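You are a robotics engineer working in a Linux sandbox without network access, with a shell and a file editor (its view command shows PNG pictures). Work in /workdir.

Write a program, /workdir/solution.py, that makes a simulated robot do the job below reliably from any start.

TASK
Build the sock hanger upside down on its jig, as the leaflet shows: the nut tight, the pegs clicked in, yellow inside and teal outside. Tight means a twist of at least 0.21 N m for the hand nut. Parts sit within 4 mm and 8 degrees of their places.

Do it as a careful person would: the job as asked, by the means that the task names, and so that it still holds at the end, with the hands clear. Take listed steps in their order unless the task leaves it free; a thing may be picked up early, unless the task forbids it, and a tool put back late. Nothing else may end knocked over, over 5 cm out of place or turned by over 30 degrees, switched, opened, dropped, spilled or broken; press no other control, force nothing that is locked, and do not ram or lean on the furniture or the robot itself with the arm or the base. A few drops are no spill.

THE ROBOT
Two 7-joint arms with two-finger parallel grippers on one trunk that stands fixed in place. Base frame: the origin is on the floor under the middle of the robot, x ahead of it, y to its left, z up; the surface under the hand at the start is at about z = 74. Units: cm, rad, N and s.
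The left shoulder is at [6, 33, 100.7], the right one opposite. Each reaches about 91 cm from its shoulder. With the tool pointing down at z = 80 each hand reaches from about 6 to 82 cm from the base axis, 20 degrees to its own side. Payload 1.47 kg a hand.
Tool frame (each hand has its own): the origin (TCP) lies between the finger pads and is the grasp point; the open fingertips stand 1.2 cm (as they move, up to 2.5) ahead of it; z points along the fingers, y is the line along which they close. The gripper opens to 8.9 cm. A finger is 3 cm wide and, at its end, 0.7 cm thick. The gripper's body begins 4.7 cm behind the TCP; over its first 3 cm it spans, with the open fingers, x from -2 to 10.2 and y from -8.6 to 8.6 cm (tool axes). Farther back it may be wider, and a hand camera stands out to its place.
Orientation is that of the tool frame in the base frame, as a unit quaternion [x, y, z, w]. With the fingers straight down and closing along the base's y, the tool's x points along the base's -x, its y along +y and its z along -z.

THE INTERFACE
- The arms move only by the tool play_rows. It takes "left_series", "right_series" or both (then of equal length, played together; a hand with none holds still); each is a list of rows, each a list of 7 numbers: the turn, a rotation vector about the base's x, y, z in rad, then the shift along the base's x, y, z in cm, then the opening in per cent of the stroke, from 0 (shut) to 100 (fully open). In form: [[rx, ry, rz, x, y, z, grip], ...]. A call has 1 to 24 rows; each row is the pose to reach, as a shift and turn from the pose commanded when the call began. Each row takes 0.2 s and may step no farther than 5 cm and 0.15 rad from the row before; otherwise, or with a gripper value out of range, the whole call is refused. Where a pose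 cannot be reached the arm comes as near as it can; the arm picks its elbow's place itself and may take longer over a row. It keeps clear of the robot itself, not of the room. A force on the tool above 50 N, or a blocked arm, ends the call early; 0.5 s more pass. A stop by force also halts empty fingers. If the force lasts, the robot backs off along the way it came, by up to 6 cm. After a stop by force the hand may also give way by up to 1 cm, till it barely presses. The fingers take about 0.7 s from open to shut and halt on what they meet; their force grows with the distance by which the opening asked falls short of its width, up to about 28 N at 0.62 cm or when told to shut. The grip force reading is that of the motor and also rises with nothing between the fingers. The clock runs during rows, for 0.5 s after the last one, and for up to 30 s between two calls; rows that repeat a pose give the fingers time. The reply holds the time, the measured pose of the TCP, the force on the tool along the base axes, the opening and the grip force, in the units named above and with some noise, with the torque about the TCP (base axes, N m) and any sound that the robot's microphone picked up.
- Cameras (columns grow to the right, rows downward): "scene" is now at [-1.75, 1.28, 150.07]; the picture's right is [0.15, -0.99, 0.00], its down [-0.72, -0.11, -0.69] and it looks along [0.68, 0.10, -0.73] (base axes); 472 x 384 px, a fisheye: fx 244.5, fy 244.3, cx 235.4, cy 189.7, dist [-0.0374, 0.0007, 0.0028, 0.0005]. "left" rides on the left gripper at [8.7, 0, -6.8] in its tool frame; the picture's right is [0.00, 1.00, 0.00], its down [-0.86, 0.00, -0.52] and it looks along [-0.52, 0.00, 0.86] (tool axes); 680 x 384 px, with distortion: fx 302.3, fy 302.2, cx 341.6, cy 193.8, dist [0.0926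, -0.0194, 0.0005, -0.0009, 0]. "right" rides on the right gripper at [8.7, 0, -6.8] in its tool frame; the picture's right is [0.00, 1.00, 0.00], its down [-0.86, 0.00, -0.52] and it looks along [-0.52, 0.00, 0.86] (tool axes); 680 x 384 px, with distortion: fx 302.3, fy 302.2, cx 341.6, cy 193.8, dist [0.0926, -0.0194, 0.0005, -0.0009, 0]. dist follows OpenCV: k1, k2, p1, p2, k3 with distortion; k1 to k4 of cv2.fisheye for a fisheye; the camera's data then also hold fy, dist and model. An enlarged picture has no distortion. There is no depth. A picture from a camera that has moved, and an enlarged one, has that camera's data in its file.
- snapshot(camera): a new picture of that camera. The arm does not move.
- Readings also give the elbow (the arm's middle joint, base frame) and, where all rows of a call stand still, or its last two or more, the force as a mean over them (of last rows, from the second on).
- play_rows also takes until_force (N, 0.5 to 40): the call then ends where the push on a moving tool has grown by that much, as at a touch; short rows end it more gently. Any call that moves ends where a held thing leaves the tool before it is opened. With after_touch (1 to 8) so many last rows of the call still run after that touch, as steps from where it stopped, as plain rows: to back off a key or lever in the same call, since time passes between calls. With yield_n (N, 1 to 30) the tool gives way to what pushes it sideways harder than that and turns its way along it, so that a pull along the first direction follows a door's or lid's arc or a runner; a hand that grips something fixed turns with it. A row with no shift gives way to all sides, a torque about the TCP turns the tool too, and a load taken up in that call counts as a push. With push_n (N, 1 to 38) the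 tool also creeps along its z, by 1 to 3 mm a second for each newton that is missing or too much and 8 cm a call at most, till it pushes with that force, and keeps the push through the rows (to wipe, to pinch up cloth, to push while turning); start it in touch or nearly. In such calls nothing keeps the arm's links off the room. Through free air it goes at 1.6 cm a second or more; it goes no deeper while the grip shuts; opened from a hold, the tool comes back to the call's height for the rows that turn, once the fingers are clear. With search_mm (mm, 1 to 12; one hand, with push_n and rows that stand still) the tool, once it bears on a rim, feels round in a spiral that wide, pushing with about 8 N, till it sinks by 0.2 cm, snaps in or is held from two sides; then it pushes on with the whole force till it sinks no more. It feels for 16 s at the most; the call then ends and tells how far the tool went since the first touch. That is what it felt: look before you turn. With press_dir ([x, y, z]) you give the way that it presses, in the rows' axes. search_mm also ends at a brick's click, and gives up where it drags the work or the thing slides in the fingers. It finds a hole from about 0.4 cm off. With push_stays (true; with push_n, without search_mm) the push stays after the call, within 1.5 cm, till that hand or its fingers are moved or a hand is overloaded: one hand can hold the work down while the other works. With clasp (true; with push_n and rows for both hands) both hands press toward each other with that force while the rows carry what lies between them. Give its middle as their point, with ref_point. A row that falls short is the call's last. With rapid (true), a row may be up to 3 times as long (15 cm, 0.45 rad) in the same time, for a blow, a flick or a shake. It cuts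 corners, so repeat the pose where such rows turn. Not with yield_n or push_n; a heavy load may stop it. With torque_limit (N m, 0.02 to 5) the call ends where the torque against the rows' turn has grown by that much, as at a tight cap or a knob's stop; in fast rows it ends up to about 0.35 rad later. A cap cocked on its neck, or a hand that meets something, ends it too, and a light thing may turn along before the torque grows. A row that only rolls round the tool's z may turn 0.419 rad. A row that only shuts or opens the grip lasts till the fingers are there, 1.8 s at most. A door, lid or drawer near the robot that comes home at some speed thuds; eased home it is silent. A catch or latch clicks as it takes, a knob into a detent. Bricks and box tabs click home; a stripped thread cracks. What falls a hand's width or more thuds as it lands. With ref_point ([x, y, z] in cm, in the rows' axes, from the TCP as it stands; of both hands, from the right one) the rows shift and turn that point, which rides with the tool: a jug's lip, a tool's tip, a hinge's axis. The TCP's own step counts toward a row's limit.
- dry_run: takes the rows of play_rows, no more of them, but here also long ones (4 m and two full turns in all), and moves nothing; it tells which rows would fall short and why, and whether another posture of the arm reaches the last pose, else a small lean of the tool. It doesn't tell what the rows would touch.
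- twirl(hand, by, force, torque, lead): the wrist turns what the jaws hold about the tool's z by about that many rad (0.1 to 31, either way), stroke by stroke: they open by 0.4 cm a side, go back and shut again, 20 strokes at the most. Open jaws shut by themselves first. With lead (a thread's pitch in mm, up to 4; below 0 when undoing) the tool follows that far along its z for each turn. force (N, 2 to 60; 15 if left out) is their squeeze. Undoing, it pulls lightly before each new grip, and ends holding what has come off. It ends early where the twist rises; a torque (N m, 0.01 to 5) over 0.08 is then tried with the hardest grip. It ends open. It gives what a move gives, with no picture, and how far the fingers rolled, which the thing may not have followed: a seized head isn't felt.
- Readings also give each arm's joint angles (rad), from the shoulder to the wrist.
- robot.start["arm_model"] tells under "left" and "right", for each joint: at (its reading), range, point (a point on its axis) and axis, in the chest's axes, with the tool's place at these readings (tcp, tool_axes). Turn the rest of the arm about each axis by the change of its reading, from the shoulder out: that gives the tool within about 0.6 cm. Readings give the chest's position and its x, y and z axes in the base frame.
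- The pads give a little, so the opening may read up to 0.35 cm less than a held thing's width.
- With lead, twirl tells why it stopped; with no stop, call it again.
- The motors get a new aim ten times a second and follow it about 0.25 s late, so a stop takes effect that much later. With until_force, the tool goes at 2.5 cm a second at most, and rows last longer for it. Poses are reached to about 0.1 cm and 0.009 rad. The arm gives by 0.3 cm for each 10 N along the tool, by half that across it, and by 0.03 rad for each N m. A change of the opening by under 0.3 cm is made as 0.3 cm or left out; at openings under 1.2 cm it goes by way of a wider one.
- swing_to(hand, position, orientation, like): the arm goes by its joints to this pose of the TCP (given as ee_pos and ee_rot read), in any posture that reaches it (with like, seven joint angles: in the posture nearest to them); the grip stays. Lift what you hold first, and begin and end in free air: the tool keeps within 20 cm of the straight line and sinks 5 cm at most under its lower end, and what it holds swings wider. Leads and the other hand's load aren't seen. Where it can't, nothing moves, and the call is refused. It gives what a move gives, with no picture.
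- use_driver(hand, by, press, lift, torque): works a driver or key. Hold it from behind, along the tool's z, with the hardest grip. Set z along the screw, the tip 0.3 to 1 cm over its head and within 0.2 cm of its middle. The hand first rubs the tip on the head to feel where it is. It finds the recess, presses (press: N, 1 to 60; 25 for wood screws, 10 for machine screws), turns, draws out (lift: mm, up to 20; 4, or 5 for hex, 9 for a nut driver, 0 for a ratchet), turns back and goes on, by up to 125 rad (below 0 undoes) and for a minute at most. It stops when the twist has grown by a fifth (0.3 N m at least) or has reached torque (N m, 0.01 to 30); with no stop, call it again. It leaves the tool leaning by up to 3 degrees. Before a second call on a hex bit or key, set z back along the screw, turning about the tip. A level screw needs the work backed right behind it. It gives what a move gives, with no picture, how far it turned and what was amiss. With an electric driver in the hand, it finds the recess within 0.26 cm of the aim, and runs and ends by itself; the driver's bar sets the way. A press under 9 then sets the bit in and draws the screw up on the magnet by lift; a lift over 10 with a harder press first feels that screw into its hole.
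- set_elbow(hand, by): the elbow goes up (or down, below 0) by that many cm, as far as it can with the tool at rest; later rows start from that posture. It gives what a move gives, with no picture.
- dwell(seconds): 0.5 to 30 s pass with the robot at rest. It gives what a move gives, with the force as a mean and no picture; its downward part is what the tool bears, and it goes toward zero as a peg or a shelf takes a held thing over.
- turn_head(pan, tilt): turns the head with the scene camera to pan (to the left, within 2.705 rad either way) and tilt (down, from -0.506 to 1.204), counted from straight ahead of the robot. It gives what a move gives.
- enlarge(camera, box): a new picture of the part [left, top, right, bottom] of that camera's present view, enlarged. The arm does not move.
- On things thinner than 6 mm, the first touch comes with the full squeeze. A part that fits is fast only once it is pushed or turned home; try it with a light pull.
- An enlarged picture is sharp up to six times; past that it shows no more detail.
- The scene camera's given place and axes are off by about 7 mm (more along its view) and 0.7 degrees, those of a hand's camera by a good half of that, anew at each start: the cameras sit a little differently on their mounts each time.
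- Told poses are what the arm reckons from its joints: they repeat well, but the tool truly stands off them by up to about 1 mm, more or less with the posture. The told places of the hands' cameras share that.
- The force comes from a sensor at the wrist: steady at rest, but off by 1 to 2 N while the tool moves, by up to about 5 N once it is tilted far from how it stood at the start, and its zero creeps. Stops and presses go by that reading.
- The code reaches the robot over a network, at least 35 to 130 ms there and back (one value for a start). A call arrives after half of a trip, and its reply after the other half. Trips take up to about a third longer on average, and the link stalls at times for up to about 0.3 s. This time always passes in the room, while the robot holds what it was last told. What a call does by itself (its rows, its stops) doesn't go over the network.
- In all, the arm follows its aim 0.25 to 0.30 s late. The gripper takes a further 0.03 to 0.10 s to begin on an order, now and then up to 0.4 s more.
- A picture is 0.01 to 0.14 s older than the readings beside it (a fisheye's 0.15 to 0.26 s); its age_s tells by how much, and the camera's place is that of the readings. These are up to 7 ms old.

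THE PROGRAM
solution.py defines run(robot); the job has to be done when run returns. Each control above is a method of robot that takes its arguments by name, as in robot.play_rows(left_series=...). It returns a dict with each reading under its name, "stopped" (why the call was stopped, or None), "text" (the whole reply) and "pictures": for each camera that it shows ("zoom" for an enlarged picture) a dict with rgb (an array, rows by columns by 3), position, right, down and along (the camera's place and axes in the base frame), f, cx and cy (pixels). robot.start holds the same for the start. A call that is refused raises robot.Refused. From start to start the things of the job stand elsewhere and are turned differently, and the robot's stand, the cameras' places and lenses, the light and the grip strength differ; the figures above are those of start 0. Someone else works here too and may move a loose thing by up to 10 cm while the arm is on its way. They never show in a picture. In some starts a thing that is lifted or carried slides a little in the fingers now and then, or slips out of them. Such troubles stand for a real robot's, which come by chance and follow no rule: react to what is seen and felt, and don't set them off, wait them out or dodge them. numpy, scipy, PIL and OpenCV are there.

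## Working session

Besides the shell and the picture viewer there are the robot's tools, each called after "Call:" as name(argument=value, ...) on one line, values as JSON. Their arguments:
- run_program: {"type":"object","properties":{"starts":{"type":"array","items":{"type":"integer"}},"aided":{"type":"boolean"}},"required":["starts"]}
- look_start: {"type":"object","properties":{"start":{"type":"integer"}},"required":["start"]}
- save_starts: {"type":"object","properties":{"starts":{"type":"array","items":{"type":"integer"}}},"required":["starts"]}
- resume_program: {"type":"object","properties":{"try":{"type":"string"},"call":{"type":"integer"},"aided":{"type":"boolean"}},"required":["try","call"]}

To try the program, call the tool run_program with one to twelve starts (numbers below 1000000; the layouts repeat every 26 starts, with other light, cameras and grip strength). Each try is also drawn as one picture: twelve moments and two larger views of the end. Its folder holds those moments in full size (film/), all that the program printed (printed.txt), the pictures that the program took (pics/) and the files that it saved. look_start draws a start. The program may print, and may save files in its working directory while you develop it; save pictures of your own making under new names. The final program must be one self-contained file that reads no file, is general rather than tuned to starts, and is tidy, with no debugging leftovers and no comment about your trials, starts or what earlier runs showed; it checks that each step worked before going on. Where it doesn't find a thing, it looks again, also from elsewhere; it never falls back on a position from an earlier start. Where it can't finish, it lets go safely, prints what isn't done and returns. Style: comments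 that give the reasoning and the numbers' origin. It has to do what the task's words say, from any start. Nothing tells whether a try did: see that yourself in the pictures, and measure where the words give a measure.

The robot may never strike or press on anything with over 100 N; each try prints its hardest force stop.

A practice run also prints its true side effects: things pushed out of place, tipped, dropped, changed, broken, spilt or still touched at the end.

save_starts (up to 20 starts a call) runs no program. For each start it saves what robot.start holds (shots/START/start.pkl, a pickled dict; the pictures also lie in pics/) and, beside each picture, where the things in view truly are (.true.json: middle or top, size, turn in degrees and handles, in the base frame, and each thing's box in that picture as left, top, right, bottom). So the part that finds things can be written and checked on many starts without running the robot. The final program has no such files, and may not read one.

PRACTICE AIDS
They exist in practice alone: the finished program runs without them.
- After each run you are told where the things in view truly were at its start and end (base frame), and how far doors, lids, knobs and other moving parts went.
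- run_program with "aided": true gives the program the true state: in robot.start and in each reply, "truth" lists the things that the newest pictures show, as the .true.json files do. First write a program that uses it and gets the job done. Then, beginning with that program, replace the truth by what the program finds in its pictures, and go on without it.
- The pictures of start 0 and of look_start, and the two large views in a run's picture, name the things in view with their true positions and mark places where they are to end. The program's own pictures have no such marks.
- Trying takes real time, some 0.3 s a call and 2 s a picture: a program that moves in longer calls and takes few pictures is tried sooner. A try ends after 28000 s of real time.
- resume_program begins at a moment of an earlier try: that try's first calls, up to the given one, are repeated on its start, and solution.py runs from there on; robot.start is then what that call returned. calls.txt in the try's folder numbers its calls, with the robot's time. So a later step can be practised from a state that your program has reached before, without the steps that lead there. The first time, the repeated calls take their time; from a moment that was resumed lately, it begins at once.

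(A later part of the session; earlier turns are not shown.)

```bash
cd /workdir && cat src/c_hand.py src/d_parts.py
```

```text
# ---------------------------------------------------------------- what the hand must keep clear of
class Box:
    def __init__(self, pose, low, high):
        self.pose = pose @ shift(*np.add(low, high) / 2)
        self.half = np.subtract(high, low) / 2
        self.middle, self.size = self.pose[:3, 3], np.linalg.norm(self.half)

    def gap(self, points):
        over = abs((points - self.middle) @ self.pose[:3, :3]) - self.half
        return np.linalg.norm(np.maximum(over, 0), axis=-1) + np.minimum(over.max(-1), 0)


class Easel(Box):
    """The leaflet: a box with its front cut back along the printed face."""

    def __init__(self, pose):
        super().__init__(pose, (0, -LEAFLET_WIDTH / 2, 0), (LEAFLET_DEPTH, LEAFLET_WIDTH / 2, LEAFLET_HEIGHT))
        self.foot, self.normal = pose[:3, 3], pose[:3, :3] @ unit(np.array([-LEAFLET_HEIGHT, 0, LEAFLET_SETBACK]))

    def gap(self, points):
        """It topples at a touch and its place is known less well than the jig's, so it counts 0.5 cm larger."""
        return np.maximum(super().gap(points), (points - self.foot) @ self.normal) - 0.5


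class Drum:
    """An upright cylinder."""

    def __init__(self, centre, radius, low, high):
        self.middle, self.half = np.array([centre[0], centre[1], (low + high) / 2]), np.array([radius, (high - low) / 2])
        self.size = np.linalg.norm(self.half)

    def gap(self, points):
        local = points - self.middle
        over = np.stack([np.hypot(local[..., 0], local[..., 1]), abs(local[..., 2])], -1) - self.half
        return np.linalg.norm(np.maximum(over, 0), axis=-1) + np.minimum(over.max(-1), 0)


def clearance(points, solids):
    """For each point, the gap to the nearest solid, or to the table, which fingertips may come 0.15 cm nearer to."""
    gap = np.minimum(points[..., 2] - TABLE + 0.15, 5.0)
    low, high = points.reshape(-1, 3).min(0), points.reshape(-1, 3).max(0)
    for solid in solids:
        if np.linalg.norm(solid.middle - np.clip(solid.middle, low, high)) < solid.size + 5.0:
            close = ((points - solid.middle) ** 2).sum(-1) < (solid.size + 5.0) ** 2
            gap[close] = np.minimum(gap[close], solid.gap(points[close]))
    return gap


def tip_ahead(opening):
    """How far the fingertips stand ahead of the TCP: they swing on links 5.47 cm long, farthest out at 1.8 cm open."""
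    return 2.52 - 5.47 + np.sqrt(5.47 ** 2 - (opening / 2 - 0.9) ** 2)


@functools.lru_cache(maxsize=None)
def hand_points(opening):
    """Points on the hand's skin in the tool frame, from its side views, and the gap that each has to keep."""
    side, tip = opening / 2, tip_ahead(opening)
    knuckle, elbow = (side + 1.75, tip - 4.6), (5.3 + 0.38 * opening, -4.1 - 0.035 * opening ** 2)
    finger = np.vstack([grid(np.linspace(-1.5, 1.5, 5), [side + 0.1, side + 0.78], [tip, tip - 1, tip - 2.5, tip - 4]),
                        grid([-0.9, 0, 0.9], [side + 1.35], [tip - 1, tip - 2.2, tip - 3.4])])
    link = np.vstack([line((x, *start), (x, *end)) for x in (-0.9, 0.9)
                      for start, end in ((knuckle, elbow), (elbow, (5.1, -9.0)))])
    body = [grid([-half, 0, half] if z > -5 else [-half, half], np.linspace(-5.15, 5.15, 8), [z])
            for z, half in ((-4.7, 2.1), (-6.2, 2.3), (-8, 2.6), (-10, 2.9), (-12.5, 3.3), (-15.5, 3.75))]
    body += [grid([-1.5, 0, 1.5], [-5.15, 5.15], [-6.2, -8, -10, -12.5, -15.5]),
             grid([-5.5, -4.3], [-1.6, 0, 1.6], [-8, -10, -12])]                       # the box on the hand's back
    body += [line((start[0], y, start[1]), (end[0], y, end[1]), 1.3) for y in (-1.3, 0, 1.3)
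             for start, end in (((7.3, -7.4), (9.5, -6.2)), ((9.5, -6.2), (11, -8.8)), ((3.6, -11.5), (7.3, -8.8)))]  # camera
    body += [radius * spokes(12) + [0, 0, z] for radius, z in ((5.4, -17), (6, -21), (7, -25), (7, -30))]   # wrist
    parts = [finger, finger * [1, -1, 1], link, link * [1, -1, 1], np.vstack(body)]
    return np.vstack(parts), np.concatenate([np.full(len(part), gap) for part, gap in zip(parts, (0.22, 0.22, 0.35, 0.35, 0.45))])


def finger_pieces(opening):
    """What the hand's camera sees of the fingers, as convex pieces in the tool frame, a little enlarged."""
    side, tip = opening / 2, tip_ahead(opening)
    pieces = [grid([-1.55, 1.55], [side - 0.08, side + 0.85], [tip + 0.1, tip - 5.0]),
              grid([-1.1, 1.1], [side, side + 1.45], [tip - 0.8, tip - 5.0]),
              np.vstack([grid([-1.2, 1.2], [side + 0.3, side + 2.4], [tip - 3.4]), grid([-1.2, 1.2], [side + 1.5, 5.9 + 0.38 * opening], [-5.5])])]
    return pieces + [piece * [1, -1, 1] for piece in pieces]


# A wide open finger's outline: the pad's tip and far side, the finger's tip and back, and its rib; y counts from the pad.
FINGER_EDGES = [Edge.straight(np.multiply(start, [1, side, 1]), np.multiply(end, [1, side, 1]), np.multiply(outward, [1, side, 1]), (0.5, 0.5, 0.5), 0.12)
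                .moved(shift(y=side * (STROKE - 0.01) / 2)) for side in (-1, 1) for start, end, outward in (
                    ((1.1, 0, 1.03), (-1.1, 0, 1.03), (0, 0, 1)), ((-1.45, 0, 0.5), (-1.45, 0, -2.2), (-1, 0, 0)),
                    ((1.5, 0.3, 1.02), (1.5, 0.6, 1.02), (0, 0, 1)), ((1.5, 0.76, 0.7), (1.5, 0.76, -0.6), (0, 1, 0)),
                    ((0.9, 1.3, -1.3), (0.9, 1.3, -2.3), (0, 1, 0)))]


def room_for(poses, opening, solids):
    """For each tool pose, by how much the hand keeps more than its gaps."""
    points, gaps = hand_points(round(opening, 1))
    return (clearance(carry(poses, points), solids) - gaps).min(-1)


# ---------------------------------------------------------------- a hand
class Hand:
    def __init__(self, robot, side):
        self.robot, self.side = robot, side
        self.sign = 1 if side == 'left' else -1
        self.shoulder = np.add(robot.start['chest position'], robot.start['arm_model'][side]['point'][1])
        self.mount, self.parked, self.sag = CAMERA_MOUNT, False, 0.0
        self.clicked = False
        self.take_up(None)
        self.note(robot.start)
        self.opening = self.width                    # as asked for; width is as read

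    def note(self, reply):
        self.reply = reply
        self.pose = shift(*reply[self.side + '_ee_pos']) @ shift(z=-self.sag)
        self.pose[:3, :3] = Rotation.from_quat(reply[self.side + '_ee_rot']).as_matrix()
        self.width = reply[self.side + '_grip_width']
        self.joints = np.array(reply[self.side + '_joint angles'])
        self.force = np.array(reply.get(self.side + '_mean force', reply[self.side + '_contact_force']), float)
        self.twist = reply[self.side + '_ft_torque'][2]
        self.clicked |= 'snap' in str(reply.get('heard'))
        return reply

    def take_up(self, kind, held=None, span=0.0):
        """Notes what the fingers hold: its kind, its pose in the tool frame and its width between them."""
        self.kind, self.held, self.span = kind, held, span
        self.load = carry(held, kind.skin) if kind else np.zeros((0, 3))

    def correct_height(self, view, sag):
        """The tool truly stands a millimetre or two off its told height; this takes in what a picture shows of that."""
        self.sag += sag
        for pose in (self.pose, view.pose, view.tool):
            pose[2, 3] -= sag

    # ---- reach
    def posture(self, poses):
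        """For each tool pose, the span from the shoulder to the wrist, and the spin from where the last joint ends.

        That joint cannot turn the camera past the forearm; an elbow that leans moves that place by up to 0.4 rad.
        """
        axis = poses[..., :3, 2]
        back = self.shoulder - (poses[..., :3, 3] - WRIST_TO_TCP * axis)
        along = (back * axis).sum(-1)
        across = back - along[..., None] * axis
        spin = np.arctan2((np.cross(poses[..., :3, 0], unit(across)) * axis).sum(-1), (poses[..., :3, 0] * unit(across)).sum(-1))
        return np.hypot(np.linalg.norm(across, axis=-1) - WRIST_OFFSET, along), spin % (2 * np.pi)

    def slack(self, poses):
        """For each tool pose, the cm that the arm has to spare with its elbow up; below zero it is out of reach."""
        span, spin = self.posture(poses)
        return np.minimum(np.minimum(UPPER_ARM + FOREARM - span, span - 15.0), 30 * (np.pi - 0.5 - abs(spin - np.pi)))

    def effort(self, start, end):
        """A cost for the time that it takes from poses to poses."""
        return 0.01 * np.linalg.norm(end[..., :3, 3] - start[..., :3, 3], axis=-1) + 0.12 * abs(self.posture(end)[1] - self.posture(start)[1])

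    def coordinates(self, pose):
        """Range, bearing and height from the shoulder, the tool's lean, and its spin from the last joint's end."""
        x, y = pose[:2, 3] - self.shoulder[:2]
        bearing = np.arctan2(y, x)
        normal = np.cross(-UP, pose[:3, 2])
        lean = unit(normal) * np.arccos(np.clip(-pose[2, 2], -1, 1))
        spin = heading(turn(*-lean) @ pose @ FINGERS_DOWN) - bearing
        return np.array([np.hypot(x, y), bearing, pose[2, 3], *lean[:2], spin % (2 * np.pi)])

    def pose_at(self, coordinates):
        reach, bearing, z, lean_x, lean_y, spin = coordinates
        place = shift(*(self.shoulder[:2] + reach * np.array([np.cos(bearing), np.sin(bearing)])), z)
        return place @ turn(lean_x, lean_y) @ turn(z=spin + bearing) @ FINGERS_DOWN

    # ---- moves
    def rows(self, poses):
        return [[*map(float, turn_between(self.pose, pose)), *map(float, pose[:3, 3] - self.pose[:3, 3]),
                 float(np.clip(100 * self.opening / STROKE, 0, 100))] for pose in poses]

    def play(self, poses, **options):
        """Plays poses as rows, twenty to a call so that no call turns by half a turn; ends at the first stop."""
        for first in range(0, len(poses), 20):
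            self.note(self.robot.play_rows(**{self.side + '_series': self.rows(poses[first:first + 20])}, **options))
            if self.reply['stopped']:
                break
        return self.reply['stopped']

    def move(self, goal, step=2.0, rest=0, **options):
        """Goes in a straight line, step cm to a row."""
        twist, way = turn_between(self.pose, goal), goal[:3, 3] - self.pose[:3, 3]
        count = int(max(1, np.ceil(np.linalg.norm(way) / step), np.ceil(np.linalg.norm(twist) / 0.12)))
        poses = []
        for part in np.arange(1, count + 1) / count:
            poses.append(turn(*twist * part) @ self.pose)
            poses[-1][:3, 3] = self.pose[:3, 3] + way * part
        return self.play(poses + [goal] * rest, **options)

    def feel(self, goal, force, step=0.5):
        """Goes slowly, and stops where it meets something."""
        return self.move(goal, step, until_force=force)

    def grip(self, opening):
        self.opening = opening
        return self.play([self.pose] * 2)

    def holds(self, width):
        """The pads give, so the opening may read 0.35 cm under a held thing's width."""
        return self.opening == 0 and width - 0.45 < self.width < width + 0.35

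    def route(self, goal, solids):
        """The lowest way to a pose that the arm reaches and that keeps 1.5 cm more than the hand's gaps, else the best."""
        start, end = self.coordinates(self.pose), self.coordinates(goal)
        points, gaps = hand_points(round(max(self.opening, self.width), 1))
        points, gaps = np.vstack([points, self.load]), np.r_[gaps, np.zeros(len(self.load))]
        best = (-np.inf, None)
        for rise, draw in sorted(grid([0, 3, 6, 10, 14, 19, 25], [0, 3, 7, 12, 18]).tolist(), key=sum):
            corners = [start, start.copy(), end.copy(), end]
            for corner in corners[1:3]:
                corner[0] = min(corner[0], max(start[0], end[0], 55.0) - draw)
                corner[2] = max(corner[2], min(start[2], end[2]) + rise)
            poses = []
            for a, b in zip(corners, corners[1:]):
                length = np.hypot(np.hypot(b[0] - a[0], max(a[0], b[0]) * (b[1] - a[1])), b[2] - a[2])
                angle = np.linalg.norm([b[3] - a[3], b[4] - a[4], b[5] - a[5] + b[1] - a[1]])
                count = int(np.ceil(max(length / 4.0, angle / 0.125) - 0.01))
                poses += [self.pose_at(a + (b - a) * k / (2 * count)) for k in range(1, 2 * count + 1)]
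            poses = np.array([self.pose] + poses)
            room, slack = (clearance(carry(poses, points), solids) - gaps).min(1), self.slack(poses)
            # Near its two ends the way need only be as free as those are.
            ends = [np.linalg.norm(poses[:, :3, 3] - poses[k, :3, 3], axis=1) for k in (0, -1)]
            need = np.minimum(1.5, np.minimum(room[0] + 0.1 * ends[0], room[-1] + 0.1 * ends[1]) - 0.05)
            merit = min((room - need).min(), slack.min() - min(0.5, slack[0], slack[-1]) + 0.1)
            if merit >= 0:
                return list(poses[2::2])
            if (room >= np.minimum(need, 0.2)).all() and merit > best[0]:
                best = merit, list(poses[2::2])
        if best[0] < -1.5:
            raise Trouble('no free way')
        return best[1]

    def travel(self, goal, solids):
        """The repeated last row lets the arm come to rest before a picture is taken."""
        stopped = self.play(self.route(goal, solids) + [goal])
        if not stopped:
            self.raise_elbow()
        if not stopped and not near(self.pose, goal, 0.3, 0.03):
            stopped = self.move(goal, rest=1)
        if stopped or distance(self.pose, goal) > 0.6:
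            raise Trouble(stopped or 'a pose is out of reach')

    def raise_elbow(self):
        """The arm lets its elbow drift to the side, which costs reach and shifts the last joint's end."""
        wrist = self.pose[:3, 3] - WRIST_TO_TCP * self.pose[:3, 2]
        if abs((self.reply[self.side + '_elbow'] - self.shoulder) @ unit(np.cross(UP, wrist - self.shoulder))) > 9:
            self.note(self.robot.set_elbow(hand=self.side, by=20))

    @property
    def wound_up(self):
        """Whether the shoulder's first and third joints have turned against each other, toward their ends."""
        return abs(self.joints[2]) > 1.5

    def unwind(self):
        """Only at the parking place, since the tool may swing 20 cm wide; the angles are those of a flat posture there."""
        like = [-1.0, -0.5, 0.0, 2.27, 0.0, 1.4, self.joints[6]]
        self.note(self.robot.swing_to(hand=self.side, position=self.reply[self.side + '_ee_pos'],
                                      orientation=self.reply[self.side + '_ee_rot'], like=[float(angle) for angle in like]))

    # ---- pictures
    def look(self):
        return View(self.robot.snapshot(camera=self.side)['pictures'][self.side], self.pose, self.mount, self.width)

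    def calibrate(self):
        """Finds how the camera truly sits on the hand, by the dark outline of the wide open fingers; gives the view, or None."""
        picture = self.robot.snapshot(camera=self.side)['pictures'][self.side]
        view = View(picture)
        view.pose = CAMERA_MOUNT
        # The mounts are said to be off by about 0.4 cm, more along the view, and 0.4 degrees.
        seen, shares = fit([view], lambda view, pose: FINGER_EDGES, np.eye(4), [0.25, 0.25, 0.45, 0.005, 0.005, 0.005],
                           (1.0, 0.4, 0.15, 0.08), CAMERA_MOUNT)
        if shares.mean() < 0.7:
            return None
        self.mount = inverse(seen) @ CAMERA_MOUNT
        return View(picture, self.pose, self.mount, self.width)
# ---------------------------------------------------------------- the loose parts
def barrel(radius, low, high, count=24):
    return np.vstack([radius * spokes(count) + z * UP for z in (low, high)])


def rounded_box(low, high, cut):
    corners, middle = grid(*zip(low, high)), np.add(low, high) / 2
    return np.vstack([corners - cut * np.sign(corners - middle) * (1 - axis) for axis in np.eye(3)])


def prism(*corners):
    """A piece of a peg, from its outline in x and z."""
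    return np.array([(x, y, z) for x, z in corners for y in (-PEG_THICK / 2, PEG_THICK / 2)])


class Kind:
    """A part's shape and looks.

    pieces are convex, each given by its corners. Going outward over the part's outline the mix of red, green and blue
    rises. face is points that show its colour from any side. circles are the edges of holes and rings in its upper face. pinches are the ways to take it, each as the
    point between the pads, the line along which they close, the width, how far the tips reach below it, and a cost.
    """

    def __init__(self, name, tint, mix, pieces, face, circles, pinches, spacing=0.2):
        self.name, self.tint, self.mix, self.pieces, self.circles, self.pinches = name, tint, mix, pieces, circles, pinches
        self.face, self.spacing = face, spacing
        self.corners = np.vstack(pieces)
        self.low, self.high = self.corners.min(0), self.corners.max(0)
        self.middle = (self.low + self.high) / 2
        spine = np.eye(3)[np.argmax(self.high - self.low)] * np.max(self.high - self.low) / 2
        self.spine = line(self.middle - 0.9 * spine, self.middle + 0.9 * spine, 0.6)
        self.skin = np.vstack([self.corners, self.spine])

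    def at(self, pose):
        return [carry(pose, piece) for piece in self.pieces]

    def outline(self, view, pose):
        eye = carry(inverse(pose), [view.eye])[0]
        axes = pose[:3, :3].T @ view.pose[:3, :3]
        points, along, inner = [], [], []
        for piece in self.pieces:
            local = (piece - eye) @ axes
            hull = piece[cv2.convexHull((local[:, :2] / np.maximum(local[:, 2:], 0.1)).astype(np.float32), returnPoints=False)[:, 0]]
            sides = np.roll(hull, -1, 0) - hull
            reach = np.r_[0, np.cumsum(np.linalg.norm(sides, axis=1))]
            marks = np.arange(self.spacing / 2, reach[-1], self.spacing)
            which = np.searchsorted(reach, marks) - 1
            along.append(unit(sides[which]))
            points.append(hull[which] + along[-1] * (marks - reach[which])[:, None])
            inner.append(points[-1] - piece.mean(0))
        points, along, inner = np.vstack(points), np.vstack(along), np.vstack(inner)
        outward = unit(np.cross(along, points - eye))
        outward *= np.sign((outward * inner).sum(1))[:, None]
        beyond = points + outward * 2.5 * np.linalg.norm(points - eye, axis=1)[:, None] / view.focal[0]
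        return Edge(points, along, outward, self.mix).only(view.read(view.cover(self.at(pose)), carry(pose, beyond)) < 0.5)

    def edges(self, view, pose):
        facing = unit(view.eye - carry(pose, [self.middle])[0]) @ pose[:3, 2] > 0.3
        return [self.outline(view, pose)] + (self.circles if facing else [])

    def resting(self, point, turned, level):
        """The pose, turned so, with its middle over the point and its lowest corner on the level."""
        pose = turned @ shift(*-self.middle)
        return shift(point[0], point[1], level - carry(pose, self.corners)[:, 2].min()) @ pose


X, Y = np.eye(3)[:2]
RINGS = {'yellow': Edge.circle((SOCKET['yellow'], 0, 0), RING_RADIUS, (0, 0, 1), 24),
         'teal': Edge.circle((SOCKET['teal'], 0, 0), RING_RADIUS, (1, 0, 0), 24)}
# A bar is best held just outside the hub's ribs: near the hole, so that a push on the pin has little leverage on the grip.
BAR = Kind('bar', None, (-0.7, 0, -0.7), [rounded_box((BAR_FROM, -BAR_WIDTH / 2, -BAR_HEIGHT), (BAR_TO, BAR_WIDTH / 2, 0), 0.12)],
           line(X, 11 * X), [Edge.circle((0, 0, 0), PIN_HOLE_RADIUS, (1, 0, 0), 24), *RINGS.values()],
           [((x, 0, -BAR_HEIGHT / 2), axis, width, 0.4, 0.12 * abs(x - 4.5))
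            for x in np.arange(0.5, 13) for axis, width in ((Y, BAR_WIDTH), (UP, BAR_HEIGHT))], spacing=0.5)
DISC = Kind('disc', 'blue', (0.7, 0, -0.7),
            [barrel(DISC_RADIUS, -DISC_HEIGHT, DISC_PLATE - DISC_HEIGHT, 48), barrel(BOSS_RADIUS, -DISC_HEIGHT, 0)],
            barrel(3.6, -1.3, -1.2, 12), [Edge.circle((0, 0, 0), DISC_BORE, (0, 0, 1), 24)],
            [((0, 0, -0.7), axis, 2 * BOSS_RADIUS, 0.3, 0) for axis in spokes(24)[:12]], spacing=0.4)
NUT = Kind('nut', 'red', (-0.7, 0.7, 0), [barrel(NUT_RADIUS, -NUT_HEIGHT, 0)],
           barrel(1.1, -0.7, 0, 12), [Edge.circle((0, 0, 0), NUT_BORE, (1, 0, 0), 24)],
           [((0, 0, -NUT_HEIGHT / 2), axis, NUT_WIDTH, 0.4, 0) for axis in spokes(24)[:12]])
# Plug, collar, rod, the two levers, and the jaws with their nearly parallel waist.
PEG_PIECES = [barrel(0.275, 0, PEG_PLUG, 12), barrel(0.55, PEG_PLUG, 1.3, 16), barrel(0.18, 1.3, 4.4, 8),
              *[prism((side * 0.92, 1.78), (side * 0.7, 1.75), (side * 0.28, 4.45), (side * 0.61, 4.45)) for side in (-1, 1)],
              prism((-0.61, 4.4), (-0.57, 6.0), (-0.3, PEG_HEIGHT), (0.3, PEG_HEIGHT), (0.57, 6.0), (0.61, 4.4))]
PEG_PINCHES = [((0, 0, 5.6), Y, PEG_THICK, 1.0, 0), ((0, 0, 4.9), Y, PEG_THICK, 1.0, 1.5), ((0, 0, 5.6), X, 1.2, 1.0, 6)]
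PEGS = {tint: Kind(tint + ' peg', tint, mix, PEG_PIECES, line(2.2 * UP, 6.8 * UP, 0.3), [], PEG_PINCHES)
        for tint, mix in (('yellow', (-0.4, 0, 1)), ('teal', (1, -0.6, 0)))}


class Part:
    """A part and where it is; range is how far the camera was that saw it there."""

    def __init__(self, kind, pose, range=0.0):
        self.kind, self.pose, self.range = kind, pose, range

    @property
    def middle(self):
        return carry(self.pose, [self.kind.middle])[0]

    @property
    def upright(self):
        return self.pose[2, 2] > 0.9

    def pieces(self):
        return self.kind.at(self.pose)

    def solids(self):
        if self.kind in (DISC, NUT) and self.upright:
            return [Drum(piece.mean(0), np.ptp(piece[:, 0]) / 2, piece[:, 2].min(), piece[:, 2].max()) for piece in self.pieces()]
        return [Box(self.pose, self.kind.low, self.kind.high)]
```

```bash
cd /workdir && cat src/i_job.py
```

```text
# ---------------------------------------------------------------- the job
TIGHT = 0.29                                         # N m; 0.21 is asked for, and the reading scatters by about 0.02
THREAD_PITCH = 0.2
CLICK_LIMIT = 46                                     # N; push fits take up to 45, and at 50 the arm stops and backs off
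# Where to look for parts, from the jig's middle: on both sides, behind it, before it, and farther out.
LOOKOUTS = [(3, 28), (3, -28), (20, 0), (-17, 0), (21, 27), (21, -27), (-10, 44), (-10, -44), (12, 48), (12, -48), (36, 34), (36, -34)]


class Job:
    def __init__(self, robot):
        self.robot = robot
        self.hands = [Hand(robot, 'right'), Hand(robot, 'left')]
        self.bench = None
        self.shunned = []                            # tool poses at which a grasp has failed

    def other(self, hand):
        return next(other for other in self.hands if other is not hand)

    # ---- getting about
    def park(self, hand, solids=()):
        """Takes a hand out to its own side, above everything, clear of the other hand and of the head's view."""
        if not hand.parked:
            spin = np.clip(hand.coordinates(hand.pose)[5], 1.2, 5.0)
            hand.travel(hand.pose_at([33, hand.sign * 1.0, 105, 0, 0, spin]), [*(self.bench.solids() if self.bench else []), *solids])
            hand.parked = True
            if abs(hand.joints[2]) > 0.7:
                hand.unwind()

    def go(self, hand, pose):
        self.park(self.other(hand))
        if hand.wound_up and not hand.kind:
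            self.park(hand)
        hand.parked = False
        hand.travel(pose, self.bench.solids())

    def look_at(self, points, far=34):
        """A picture of these points, with what it shows taken in; None if no hand gets there."""
        hand, pose = vantage(self.bench, self.hands, points, far)
        if hand is None:
            return None
        hand.opening = 3.0
        try:
            self.go(hand, pose)
        except Trouble as trouble:
            print('No picture from there:', trouble)
            return None
        view = hand.look()
        self.bench.scan(view)
        return view

    def look_round(self, point):
        return self.look_at(np.r_[point[:2], TABLE] + np.vstack([radius * spokes(8) for radius in (3, 7, 11)]))

    def search(self, found, first=()):
        """Looks at one stretch of the table after another till found() holds."""
        lookouts = [self.bench.jig[:2, 3] + offset for offset in LOOKOUTS]
        for point in [*first, *lookouts, self.bench.jig[:2, 3]]:
            if found():
                break
            self.look_round(point)
        return bool(found())

    # ---- the first look
    def survey(self):
        for hand in self.hands:
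            self.park(hand)
        self.bench = bench = Bench(*self.spot_jig())
        views = []
        for hand in self.hands:
            views += [self.measure_jig(hand), self.look_round(bench.jig[:2, 3] + [3, 28 * hand.sign])]
        leaflet, shares = fit([view.behind([carry(bench.jig, barrel(JIG_RADIUS + 0.5, -JIG_THICK, 0, 48))]) for view in views if view],
                              leaflet_edges, bench.leaflet, [1.0, 1.0, 0, 0, 0, 0.04], (2.0, 0.8, 0.3))
        print('leaflet', (inverse(bench.leaflet) @ leaflet)[:2, 3].round(2), leaflet[:2, 3].round(1), round(np.degrees(heading(leaflet)), 1), shares.round(2))  # DEBUG
        if shares.max() > 0.5:
            bench.leaflet = leaflet
        if not self.search(lambda: bench.rack is not None):
            raise Trouble('the rack of pegs is nowhere to be seen')

    def spot_jig(self):
        """The hub and the leaflet as the head's camera sees them, with the head turned elsewhere if need be."""
        for aim in (None, (0.0, 0.8), (0.45, 0.8), (-0.45, 0.8), (0.0, 1.05), (0.0, 0.6)):
            if aim:
                self.robot.turn_head(pan=aim[0], tilt=aim[1])
            view = View(self.robot.snapshot(camera='scene')['pictures']['scene'])
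            centre = spot_hub(view)
            leaflet = None if centre is None else spot_leaflet(view, centre)
            if leaflet is not None:
                return centre, leaflet
        raise Trouble('the jig and the leaflet are nowhere to be seen')

    def measure_jig(self, hand):
        """Looks down on the hub, with the bright plate behind the fingers: for this hand's camera, the jig's place and the pins."""
        bench = self.bench
        reach, bearing, z = hand.coordinates(bench.jig)[:3]
        hand.opening = STROKE
        for spin in sorted((1.0, 2.0, 3.1, 4.2, 5.2), key=lambda spin: abs(spin - hand.coordinates(hand.pose)[5])):
            poses = [hand.pose_at([reach, bearing, z, lean * np.sin(bearing), -lean * np.cos(bearing), spin]) @ shift(z=-back)
                     for lean in (0, 0.15, 0.3, 0.45, 0.6) for back in (11, 15)]
            free = [pose for pose in poses if hand.slack(pose) > 1 and room_for(pose[None], STROKE, bench.solids())[0] > 3]
            if not free:
                continue
            self.go(hand, free[0])
            view = hand.calibrate()
            if view is None:
                continue
            jig, shares = fit([view], rims, bench.jig, [2, 2, 0.15, 0, 0, 0], (2.0, 0.8, 0.3, 0.12))
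            print('jig', hand.side, jig[:3, 3].round(2), shares.round(2))  # DEBUG
            if shares.min() > 0.4:
                hand.correct_height(view, jig[2, 3] - JIG_TOP)
                centre = np.r_[jig[:2, 3], JIG_TOP]
                bench.leaflet = shift(*centre - bench.jig[:3, 3]) @ bench.leaflet        # the head's camera errs alike for both
                bench.jig = shift(*centre)
                bench.hub = bench.jig @ turn(z=hub_heading(view, centre))
                print('heading', round(np.degrees(heading(bench.hub)), 1), (inverse(CAMERA_MOUNT) @ hand.mount)[:3, 3].round(2))  # DEBUG
                return view
        raise Trouble(f'the {hand.side} hand gets no clear view of the hub')

    # ---- taking a part
    def pick(self, kind):
        """Takes a part of this kind; gives the hand, how it holds the part, and where that is to go."""
        bench, looked, last = self.bench, None, []
        for _ in range(10):
            if not self.search(lambda: bench.supply(kind), last):
                raise Trouble(f'no {kind.name} is to be seen')
            plan = plan_next(bench, self.hands, kind, self.shunned)
            if plan is None:
                raise Trouble(f'no {kind.name} can be reached')
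            hand, part, grasp = plan[:3]
            ready = grasp.tool @ shift(z=-APPROACH)
            if hand is looked and near(hand.pose, ready, 1.6, 0.2) and not hand.parked:
                break
            # The part may have been moved since it was seen, so the last look is from just above it.
            hand.opening = grasp.opening
            self.go(hand, ready)
            bench.scan(hand.look())
            looked, last = hand, [part.middle]
        else:
            raise Trouble(f'the {kind.name} does not stay where it was seen')
        print('pick', kind.name, hand.side, part.middle.round(2), round(np.degrees(heading(part.pose)), 1), 'lean %.2f open %.1f cost %.1f' % (np.arccos(-grasp.tool[2, 2].clip(-1, 1)), grasp.opening, grasp.cost), 'seat', plan.target.seat, 't', hand.reply['t'])  # DEBUG
        self.shunned.append(grasp.tool)
        if abs(hand.opening - grasp.opening) > 0.05 or not near(hand.pose, ready, 0.25, 0.03):
            hand.opening = grasp.opening
            hand.move(ready, step=1.0)
        if hand.feel(grasp.tool, 6) and distance(hand.pose, grasp.tool) > 0.35:
            hand.move(ready)
            bench.take(part) if part in bench.loose else None
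            raise Trouble(f'the fingers met something on their way to the {kind.name}')
        if hand.reply['stopped']:
            hand.move(shift(z=0.2) @ hand.pose)      # a fingertip has grazed the table
        hand.grip(0)
        if not hand.holds(grasp.width):
            print('width', hand.width)  # DEBUG
            hand.grip(grasp.opening)
            hand.move(ready)
            bench.take(part) if part in bench.loose else None
            raise Trouble(f'the fingers did not close on the {kind.name}')
        self.shunned.pop()
        bench.take(part)
        hand.take_up(kind, grasp.held, grasp.width)
        for pose in plan.way_out:
            if hand.move(pose, step=0.6, until_force=8):
                raise Trouble(f'the {kind.name} is caught')
        return hand, plan.target

    # ---- putting it on
    def put(self, hand, target):
        """Brings what the hand holds over its place, aims by the camera, and sets it there."""
        bench, kind = self.bench, hand.kind
        for _ in range(5):
            if not near(hand.pose, shift(z=HOVER[kind]) @ target.pose @ inverse(hand.held), 2.5, 0.25):
                self.go(hand, shift(z=HOVER[kind] + 3) @ target.pose @ inverse(hand.held))
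            hand.move(shift(z=HOVER[kind]) @ target.pose @ inverse(hand.held), step=1.5, rest=1)
            if not hand.holds(hand.span):
                raise Trouble(f'the {kind.name} slipped out of the fingers')
            view = hand.look()
            self.measure_hold(hand, view)
            view = view.behind(kind.at(view.tool @ hand.held))
            if target.seat is not None:
                spin = inverse(bench.seat(kind, target.seat)) @ target.pose
                hand.correct_height(view, bench.follow_hub(view))
                target = target._replace(pose=bench.seat(kind, target.seat) @ spin)
            if plan_put(bench, hand, kind, hand.held, [target]) is None:
                target = plan_put(bench, hand, kind, hand.held, seats(bench, kind, hand.shoulder) + useful_rests(bench, self.hands, kind))
                if target is None:
                    raise Trouble(f'the {kind.name} has turned in the fingers')
                continue
            place = self.aim_at_socket(view, kind, target) if kind in PEGS.values() else target.pose
            goal = place @ inverse(hand.held)
            print(' aim', (shift(z=HOVER[kind]) @ goal - hand.pose)[:3, 3].round(2), turn_between(hand.pose, goal).round(3), 'hub', bench.hub[:2, 3].round(2), round(np.degrees(heading(bench.hub)), 1), 'sag %.2f' % hand.sag)  # DEBUG
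            if not near(hand.pose, shift(z=HOVER[kind]) @ goal, 1.0, 0.1):
                continue
            if self.set_down(hand, goal, target):
                return target
            hand.move(shift(z=HOVER[kind]) @ goal, step=0.6)
        raise Trouble(f'the {kind.name} does not go on')

    def measure_hold(self, hand, view):
        """How the part lies in the fingers: the pads fix it sideways, but it may slide and turn between them.

        Only a bar is long enough to show a millimetre of depth or a degree of tilt, so for the other parts
        those are taken to be as they were picked, unless they have plainly changed.
        """
        kind, pads, spans = hand.kind, view.tool @ shift(z=tip_ahead(hand.width) - 0.6), (0.6, 0.25, 0.1)
        expected = view.tool @ hand.held
        pose, shares = fit([view], kind.edges, expected, [0.4, 0.03, 0.25, 0.015, 0.08, 0.015], spans, pads)
        change = inverse(pads) @ pose @ inverse(expected) @ pads
        print(' hold', change[:3, 3].round(2), turn_between(np.eye(4), change).round(3), shares.round(2), looks_like(view, kind, pose), hand.width)  # DEBUG
        if kind is not BAR and abs(change[2, 3]) < 0.2 and abs(change[0, 2]) < 0.05:
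            pose, shares = fit([view], kind.edges, expected, [0.3, 0.03, 0.04, 0.01, 0.01, 0.01], spans, pads)
            change = inverse(pads) @ pose @ inverse(expected) @ pads  # DEBUG
            print(' hold2', change[:3, 3].round(2), turn_between(np.eye(4), change).round(3), shares.round(2))  # DEBUG
        if shares[0] > 0.4:
            hand.take_up(kind, inverse(view.tool) @ pose, hand.span)

    def aim_at_socket(self, view, kind, target):
        """The peg's place by the socket's own ring and its bar's edges; a bar has a degree of play between the ribs."""
        bar, ring = self.bench.seat(BAR, target.seat), RINGS[kind.tint]
        view = view.behind(self.bench.hanger_pieces(DISC, NUT, *PEGS.values()))

        def edges(view, pose):
            outline = BAR.outline(view, pose)
            return [ring, outline.only(abs(outline.points[:, 0] - SOCKET[kind.tint]) < 3)]

        pose, shares = fit([view], edges, bar, [0.2, 0.3, 0, 0, 0, 0.01], (0.4, 0.2, 0.1), bar @ shift(SOCKET[kind.tint]))
        print(' socket', (inverse(target.pose) @ pose @ inverse(bar) @ target.pose)[:3, 3].round(2), shares.round(2))  # DEBUG
        return pose @ inverse(bar) @ target.pose if shares.max() > 0.4 else target.pose

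    def set_down(self, hand, goal, target):
        """Lowers the held part till the tool is at the goal; tells whether it got there."""
        kind, seated = hand.kind, target.seat is not None
        # How far over its place the part can first touch: a bar the pin's top, the disc and the nut the stud's, a peg the bar.
        free = {BAR: PIN_HEIGHT, DISC: STUD_HEIGHT - BAR_HEIGHT, NUT: STUD_HEIGHT - BAR_HEIGHT - DISC_HEIGHT}.get(kind, PEG_PLUG) * seated
        hand.move(shift(z=free + 0.5) @ goal, step=1.0)
        zero, hand.clicked = hand.force, False
        hand.feel(shift(z=-0.15) @ goal, 3, step=0.25)

        def above():
            return hand.pose[2, 3] - goal[2, 3]

        print(' down %.2f' % above(), hand.force, hand.reply.get('heard'))  # DEBUG
        if seated and kind in PEGS.values():
            return self.click_in(hand, goal, zero)
        if seated and kind is NUT:
            return above() < free - 0.2              # it sinks 0.4 cm over the stud's tip before the thread takes it
        if seated and above() > 0.25:
            hand.play([hand.pose] * 2, push_n=6, search_mm=4, press_dir=[0, 0, -1])
            print(' search %.2f' % above(), hand.reply.get(f'the {hand.side} tool went since the first touch'), (hand.reply['stopped'] or '')[28:90])  # DEBUG
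        return above() < 0.25 and hand.holds(hand.span)

    def click_in(self, hand, goal, zero):
        """Presses a peg that touches its socket home; if it does not click, it is left free of the socket.

        The plug enters 0.3 cm before the catch holds it up, so after a light push the depth tells the socket from its rim.
        """
        def above():
            return hand.pose[2, 3] - goal[2, 3]

        def push_to(force, aim):
            """Under load the arm gives by 0.3 to 0.5 cm for 10 N and creeps sideways; each step aims anew."""
            clicked = hand.clicked
            for _ in range(14):
                push = (hand.force - zero)[2]
                if abs(force - push) < 1.5 or hand.clicked != clicked or above() < -1.2 and force > push:
                    break
                depth = np.clip(0.032 * (force - push), -0.8, 0.4)
                hand.play([shift(z=hand.pose[2, 3] - aim[2, 3] - depth) @ aim] * 3)
                print('  push %.2f' % above(), (hand.force - zero).round(1), (hand.pose - aim)[:2, 3].round(2), hand.reply.get('heard') or '', hand.reply['stopped'] or '')  # DEBUG

        aim = goal
        for _ in range(3):
            push_to(11, aim)
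            if not hand.clicked and above() > 0.62:
                push_to(1, aim)
                hand.play([hand.pose] * 2, push_n=10, search_mm=3, press_dir=[0, 0, -1])
                print(' search %.2f' % above(), hand.force, hand.reply.get(f'the {hand.side} tool went since the first touch'), (hand.reply['stopped'] or '')[28:90])  # DEBUG
                aim = shift(*(hand.pose - goal)[:2, 3] / 2) @ goal
            if not hand.clicked and above() < 0.62:
                push_to(CLICK_LIMIT, aim)
            push_to(0, aim)
            # A plug that sticks in the socket would lift the whole hanger out of the jig, so the way up is felt.
            if hand.clicked or not hand.feel(shift(z=PEG_PLUG + 0.7) @ aim, 2, step=0.25):
                return hand.clicked
            hand.feel(aim, 3, step=0.25)
        raise Trouble('a peg sticks in its socket without a click')

    def straighten(self, hand, k):
        """By the peg that has just clicked into it, swings a bar back to the middle between its ribs."""
        print(' swing', np.degrees(self.bench.swing).round(1))  # DEBUG
        if abs(self.bench.swing[k]) > 0.02:
            pin = self.bench.seat(BAR, k)
            hand.move(pin @ turn(z=-self.bench.swing[k]) @ inverse(pin) @ hand.pose, step=0.2, rest=1, until_force=8)
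            print(' straightened', hand.force, hand.reply['stopped'])  # DEBUG
            self.bench.swing[k] = 0

    def release(self, hand):
        hand.grip(hand.span + 1.2)
        hand.take_up(None)
        hand.move(shift(z=6) @ hand.pose, step=1.5, rest=1)

    def transfer(self, kind):
        """Takes one part to its seat, or to a resting place, and checks that it is there."""
        bench = self.bench
        hand, target = self.pick(kind)
        target = self.put(hand, target)
        if kind is NUT and target.seat is not None:
            self.screw_on(hand)
        if kind in PEGS.values():
            self.straighten(hand, target.seat)
        self.release(hand)
        view = hand.look()
        if target.seat is None:
            bench.loose.append(Part(kind, target.pose))
            bench.scan(view)
            return
        bench.filled[kind].add(target.seat)
        hand.correct_height(view, bench.follow_hub(view))
        pose = bench.seat(kind, target.seat)
        print(' after', looks_like(view, kind, pose), bench.hub[:2, 3].round(2), round(np.degrees(heading(bench.hub)), 1), 'sag %.2f' % hand.sag)  # DEBUG

    # ---- the nut
    def steady(self, hand):
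        """The hub would spin with the nut, so this hand holds the end of a bar, leaning out of the turning hand's way."""
        bench, centre = self.bench, self.bench.jig[:3, 3]
        turning = [Drum(centre, 12, JIG_TOP + 10.3, JIG_TOP + 45), Drum(centre, 7.5, JIG_TOP + 3.3, JIG_TOP + 10.3)]
        ways = []
        for bar in bench.fitted(BAR):
            grasp = grasps(bar, 2.6)
            slack = np.minimum(hand.slack(grasp.tool), hand.slack(grasp.tool @ shift(z=-APPROACH)))
            side = unit(bar.middle - centre) @ unit(hand.shoulder - self.other(hand).shoulder)
            ways += [(grasp.cost[k] - 2 * side, bar, grasp.tool[k]) for k in np.flatnonzero((slack > 2) & (abs(grasp.opening - 2.9) < 0.01))]
        for _, bar, tool in sorted(ways, key=lambda way: way[0]):
            path = tool @ shifts(np.linspace(-APPROACH, 0, 3)[:, None] * UP)
            if room_for(path, 2.9, bench.solids(but=bar)).min() > 0 and room_for(path, 2.9, turning).min() > 0.5:
                hand.opening, hand.parked = 2.9, False
                hand.travel(path[0], bench.solids() + turning)
                blocked = hand.feel(tool, 5)
                if not blocked:
                    hand.grip(0)
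                if blocked or not hand.holds(BAR_WIDTH):
                    hand.grip(2.9)
                    hand.move(path[0])
                    raise Trouble('the hanger could not be held')
                return path[0], turning
        raise Trouble('no bar can be held')

    def screw_on(self, hand):
        """Runs the nut down stroke by stroke, following the thread, and tightens it by the wrist's torque reading."""
        other = self.other(hand)
        back, turning = self.steady(other)
        axis = shift(*(hand.pose @ hand.held)[:2, 3], hand.pose[2, 3])
        first, last, turned = 5.4, 0.9, 0.0          # the spins between which the last joint turns freely

        def roll(to, step, lead, **options):
            """Rolls the tool to a spin, going down by lead for each turn; gives how far it turned."""
            start = hand.posture(hand.pose)[1]
            angles = np.linspace(0, start - to, int(np.ceil(abs(start - to) / step)) + 1)[1:]
            hand.play([hand.pose @ shift(z=lead * angle / (2 * np.pi)) @ turn(z=angle) for angle in angles], **options)
            angle = start - hand.posture(hand.pose)[1]
            axis[2, 3] -= lead * angle / (2 * np.pi)
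            return angle

        def regrip():
            """Takes the nut anew, upright over the stud and with a whole stroke ahead; gives the torque's zero."""
            hand.grip(NUT_WIDTH + 1.0)
            roll(first, 0.39, 0)
            hand.move(axis @ turn(z=heading(hand.pose @ FINGERS_DOWN)) @ FINGERS_DOWN)
            zero = hand.twist
            hand.grip(0)
            return zero

        for _ in range(18):
            # The nut needs about 41 rad. A stop takes effect 0.3 s late, so the last turns are slow.
            zero = regrip()
            turned += roll(last, 0.39 if turned < 30 else 0.14, THREAD_PITCH, torque_limit=0.08)
            print(' stroke %.1f z %.2f' % (turned, hand.pose[2, 3]), hand.force, hand.reply[hand.side + '_ft_torque'], hand.width, round(hand.joints[6], 2), (hand.reply['stopped'] or '')[28:70])  # DEBUG
            if hand.reply['stopped']:
                break
        zero = regrip()
        twist = 0.0
        for _ in range(30):
            if hand.posture(hand.pose)[1] < last:
                zero = regrip()
            hand.play([hand.pose @ turn(z=np.clip((TIGHT + 0.02 - twist) / 1.5, 0.02, 0.08))] * 3)
            twist = hand.twist - zero
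            print(' twist', twist, zero, round(hand.posture(hand.pose)[1], 3), hand.reply.get('heard'))  # DEBUG
            if twist >= TIGHT:
                break
        hand.grip(NUT_WIDTH + 1.2)
        other.grip(2.9)
        other.move(back)
        self.park(other, turning)

    # ---- the whole
    def build(self):
        self.survey()
        troubles = 0
        for kind in NEEDED:
            while self.bench.lacking(kind):
                try:
                    self.transfer(kind)
                except Trouble as trouble:
                    print('Trouble:', trouble)
                    troubles += 1
                    if troubles > 3 or any(hand.kind and hand.holds(hand.span) for hand in self.hands):
                        raise
                    for hand in self.hands:
                        hand.take_up(None)
        for hand in self.hands:
            self.park(hand)


def run(robot):
    Job(robot).build()
```

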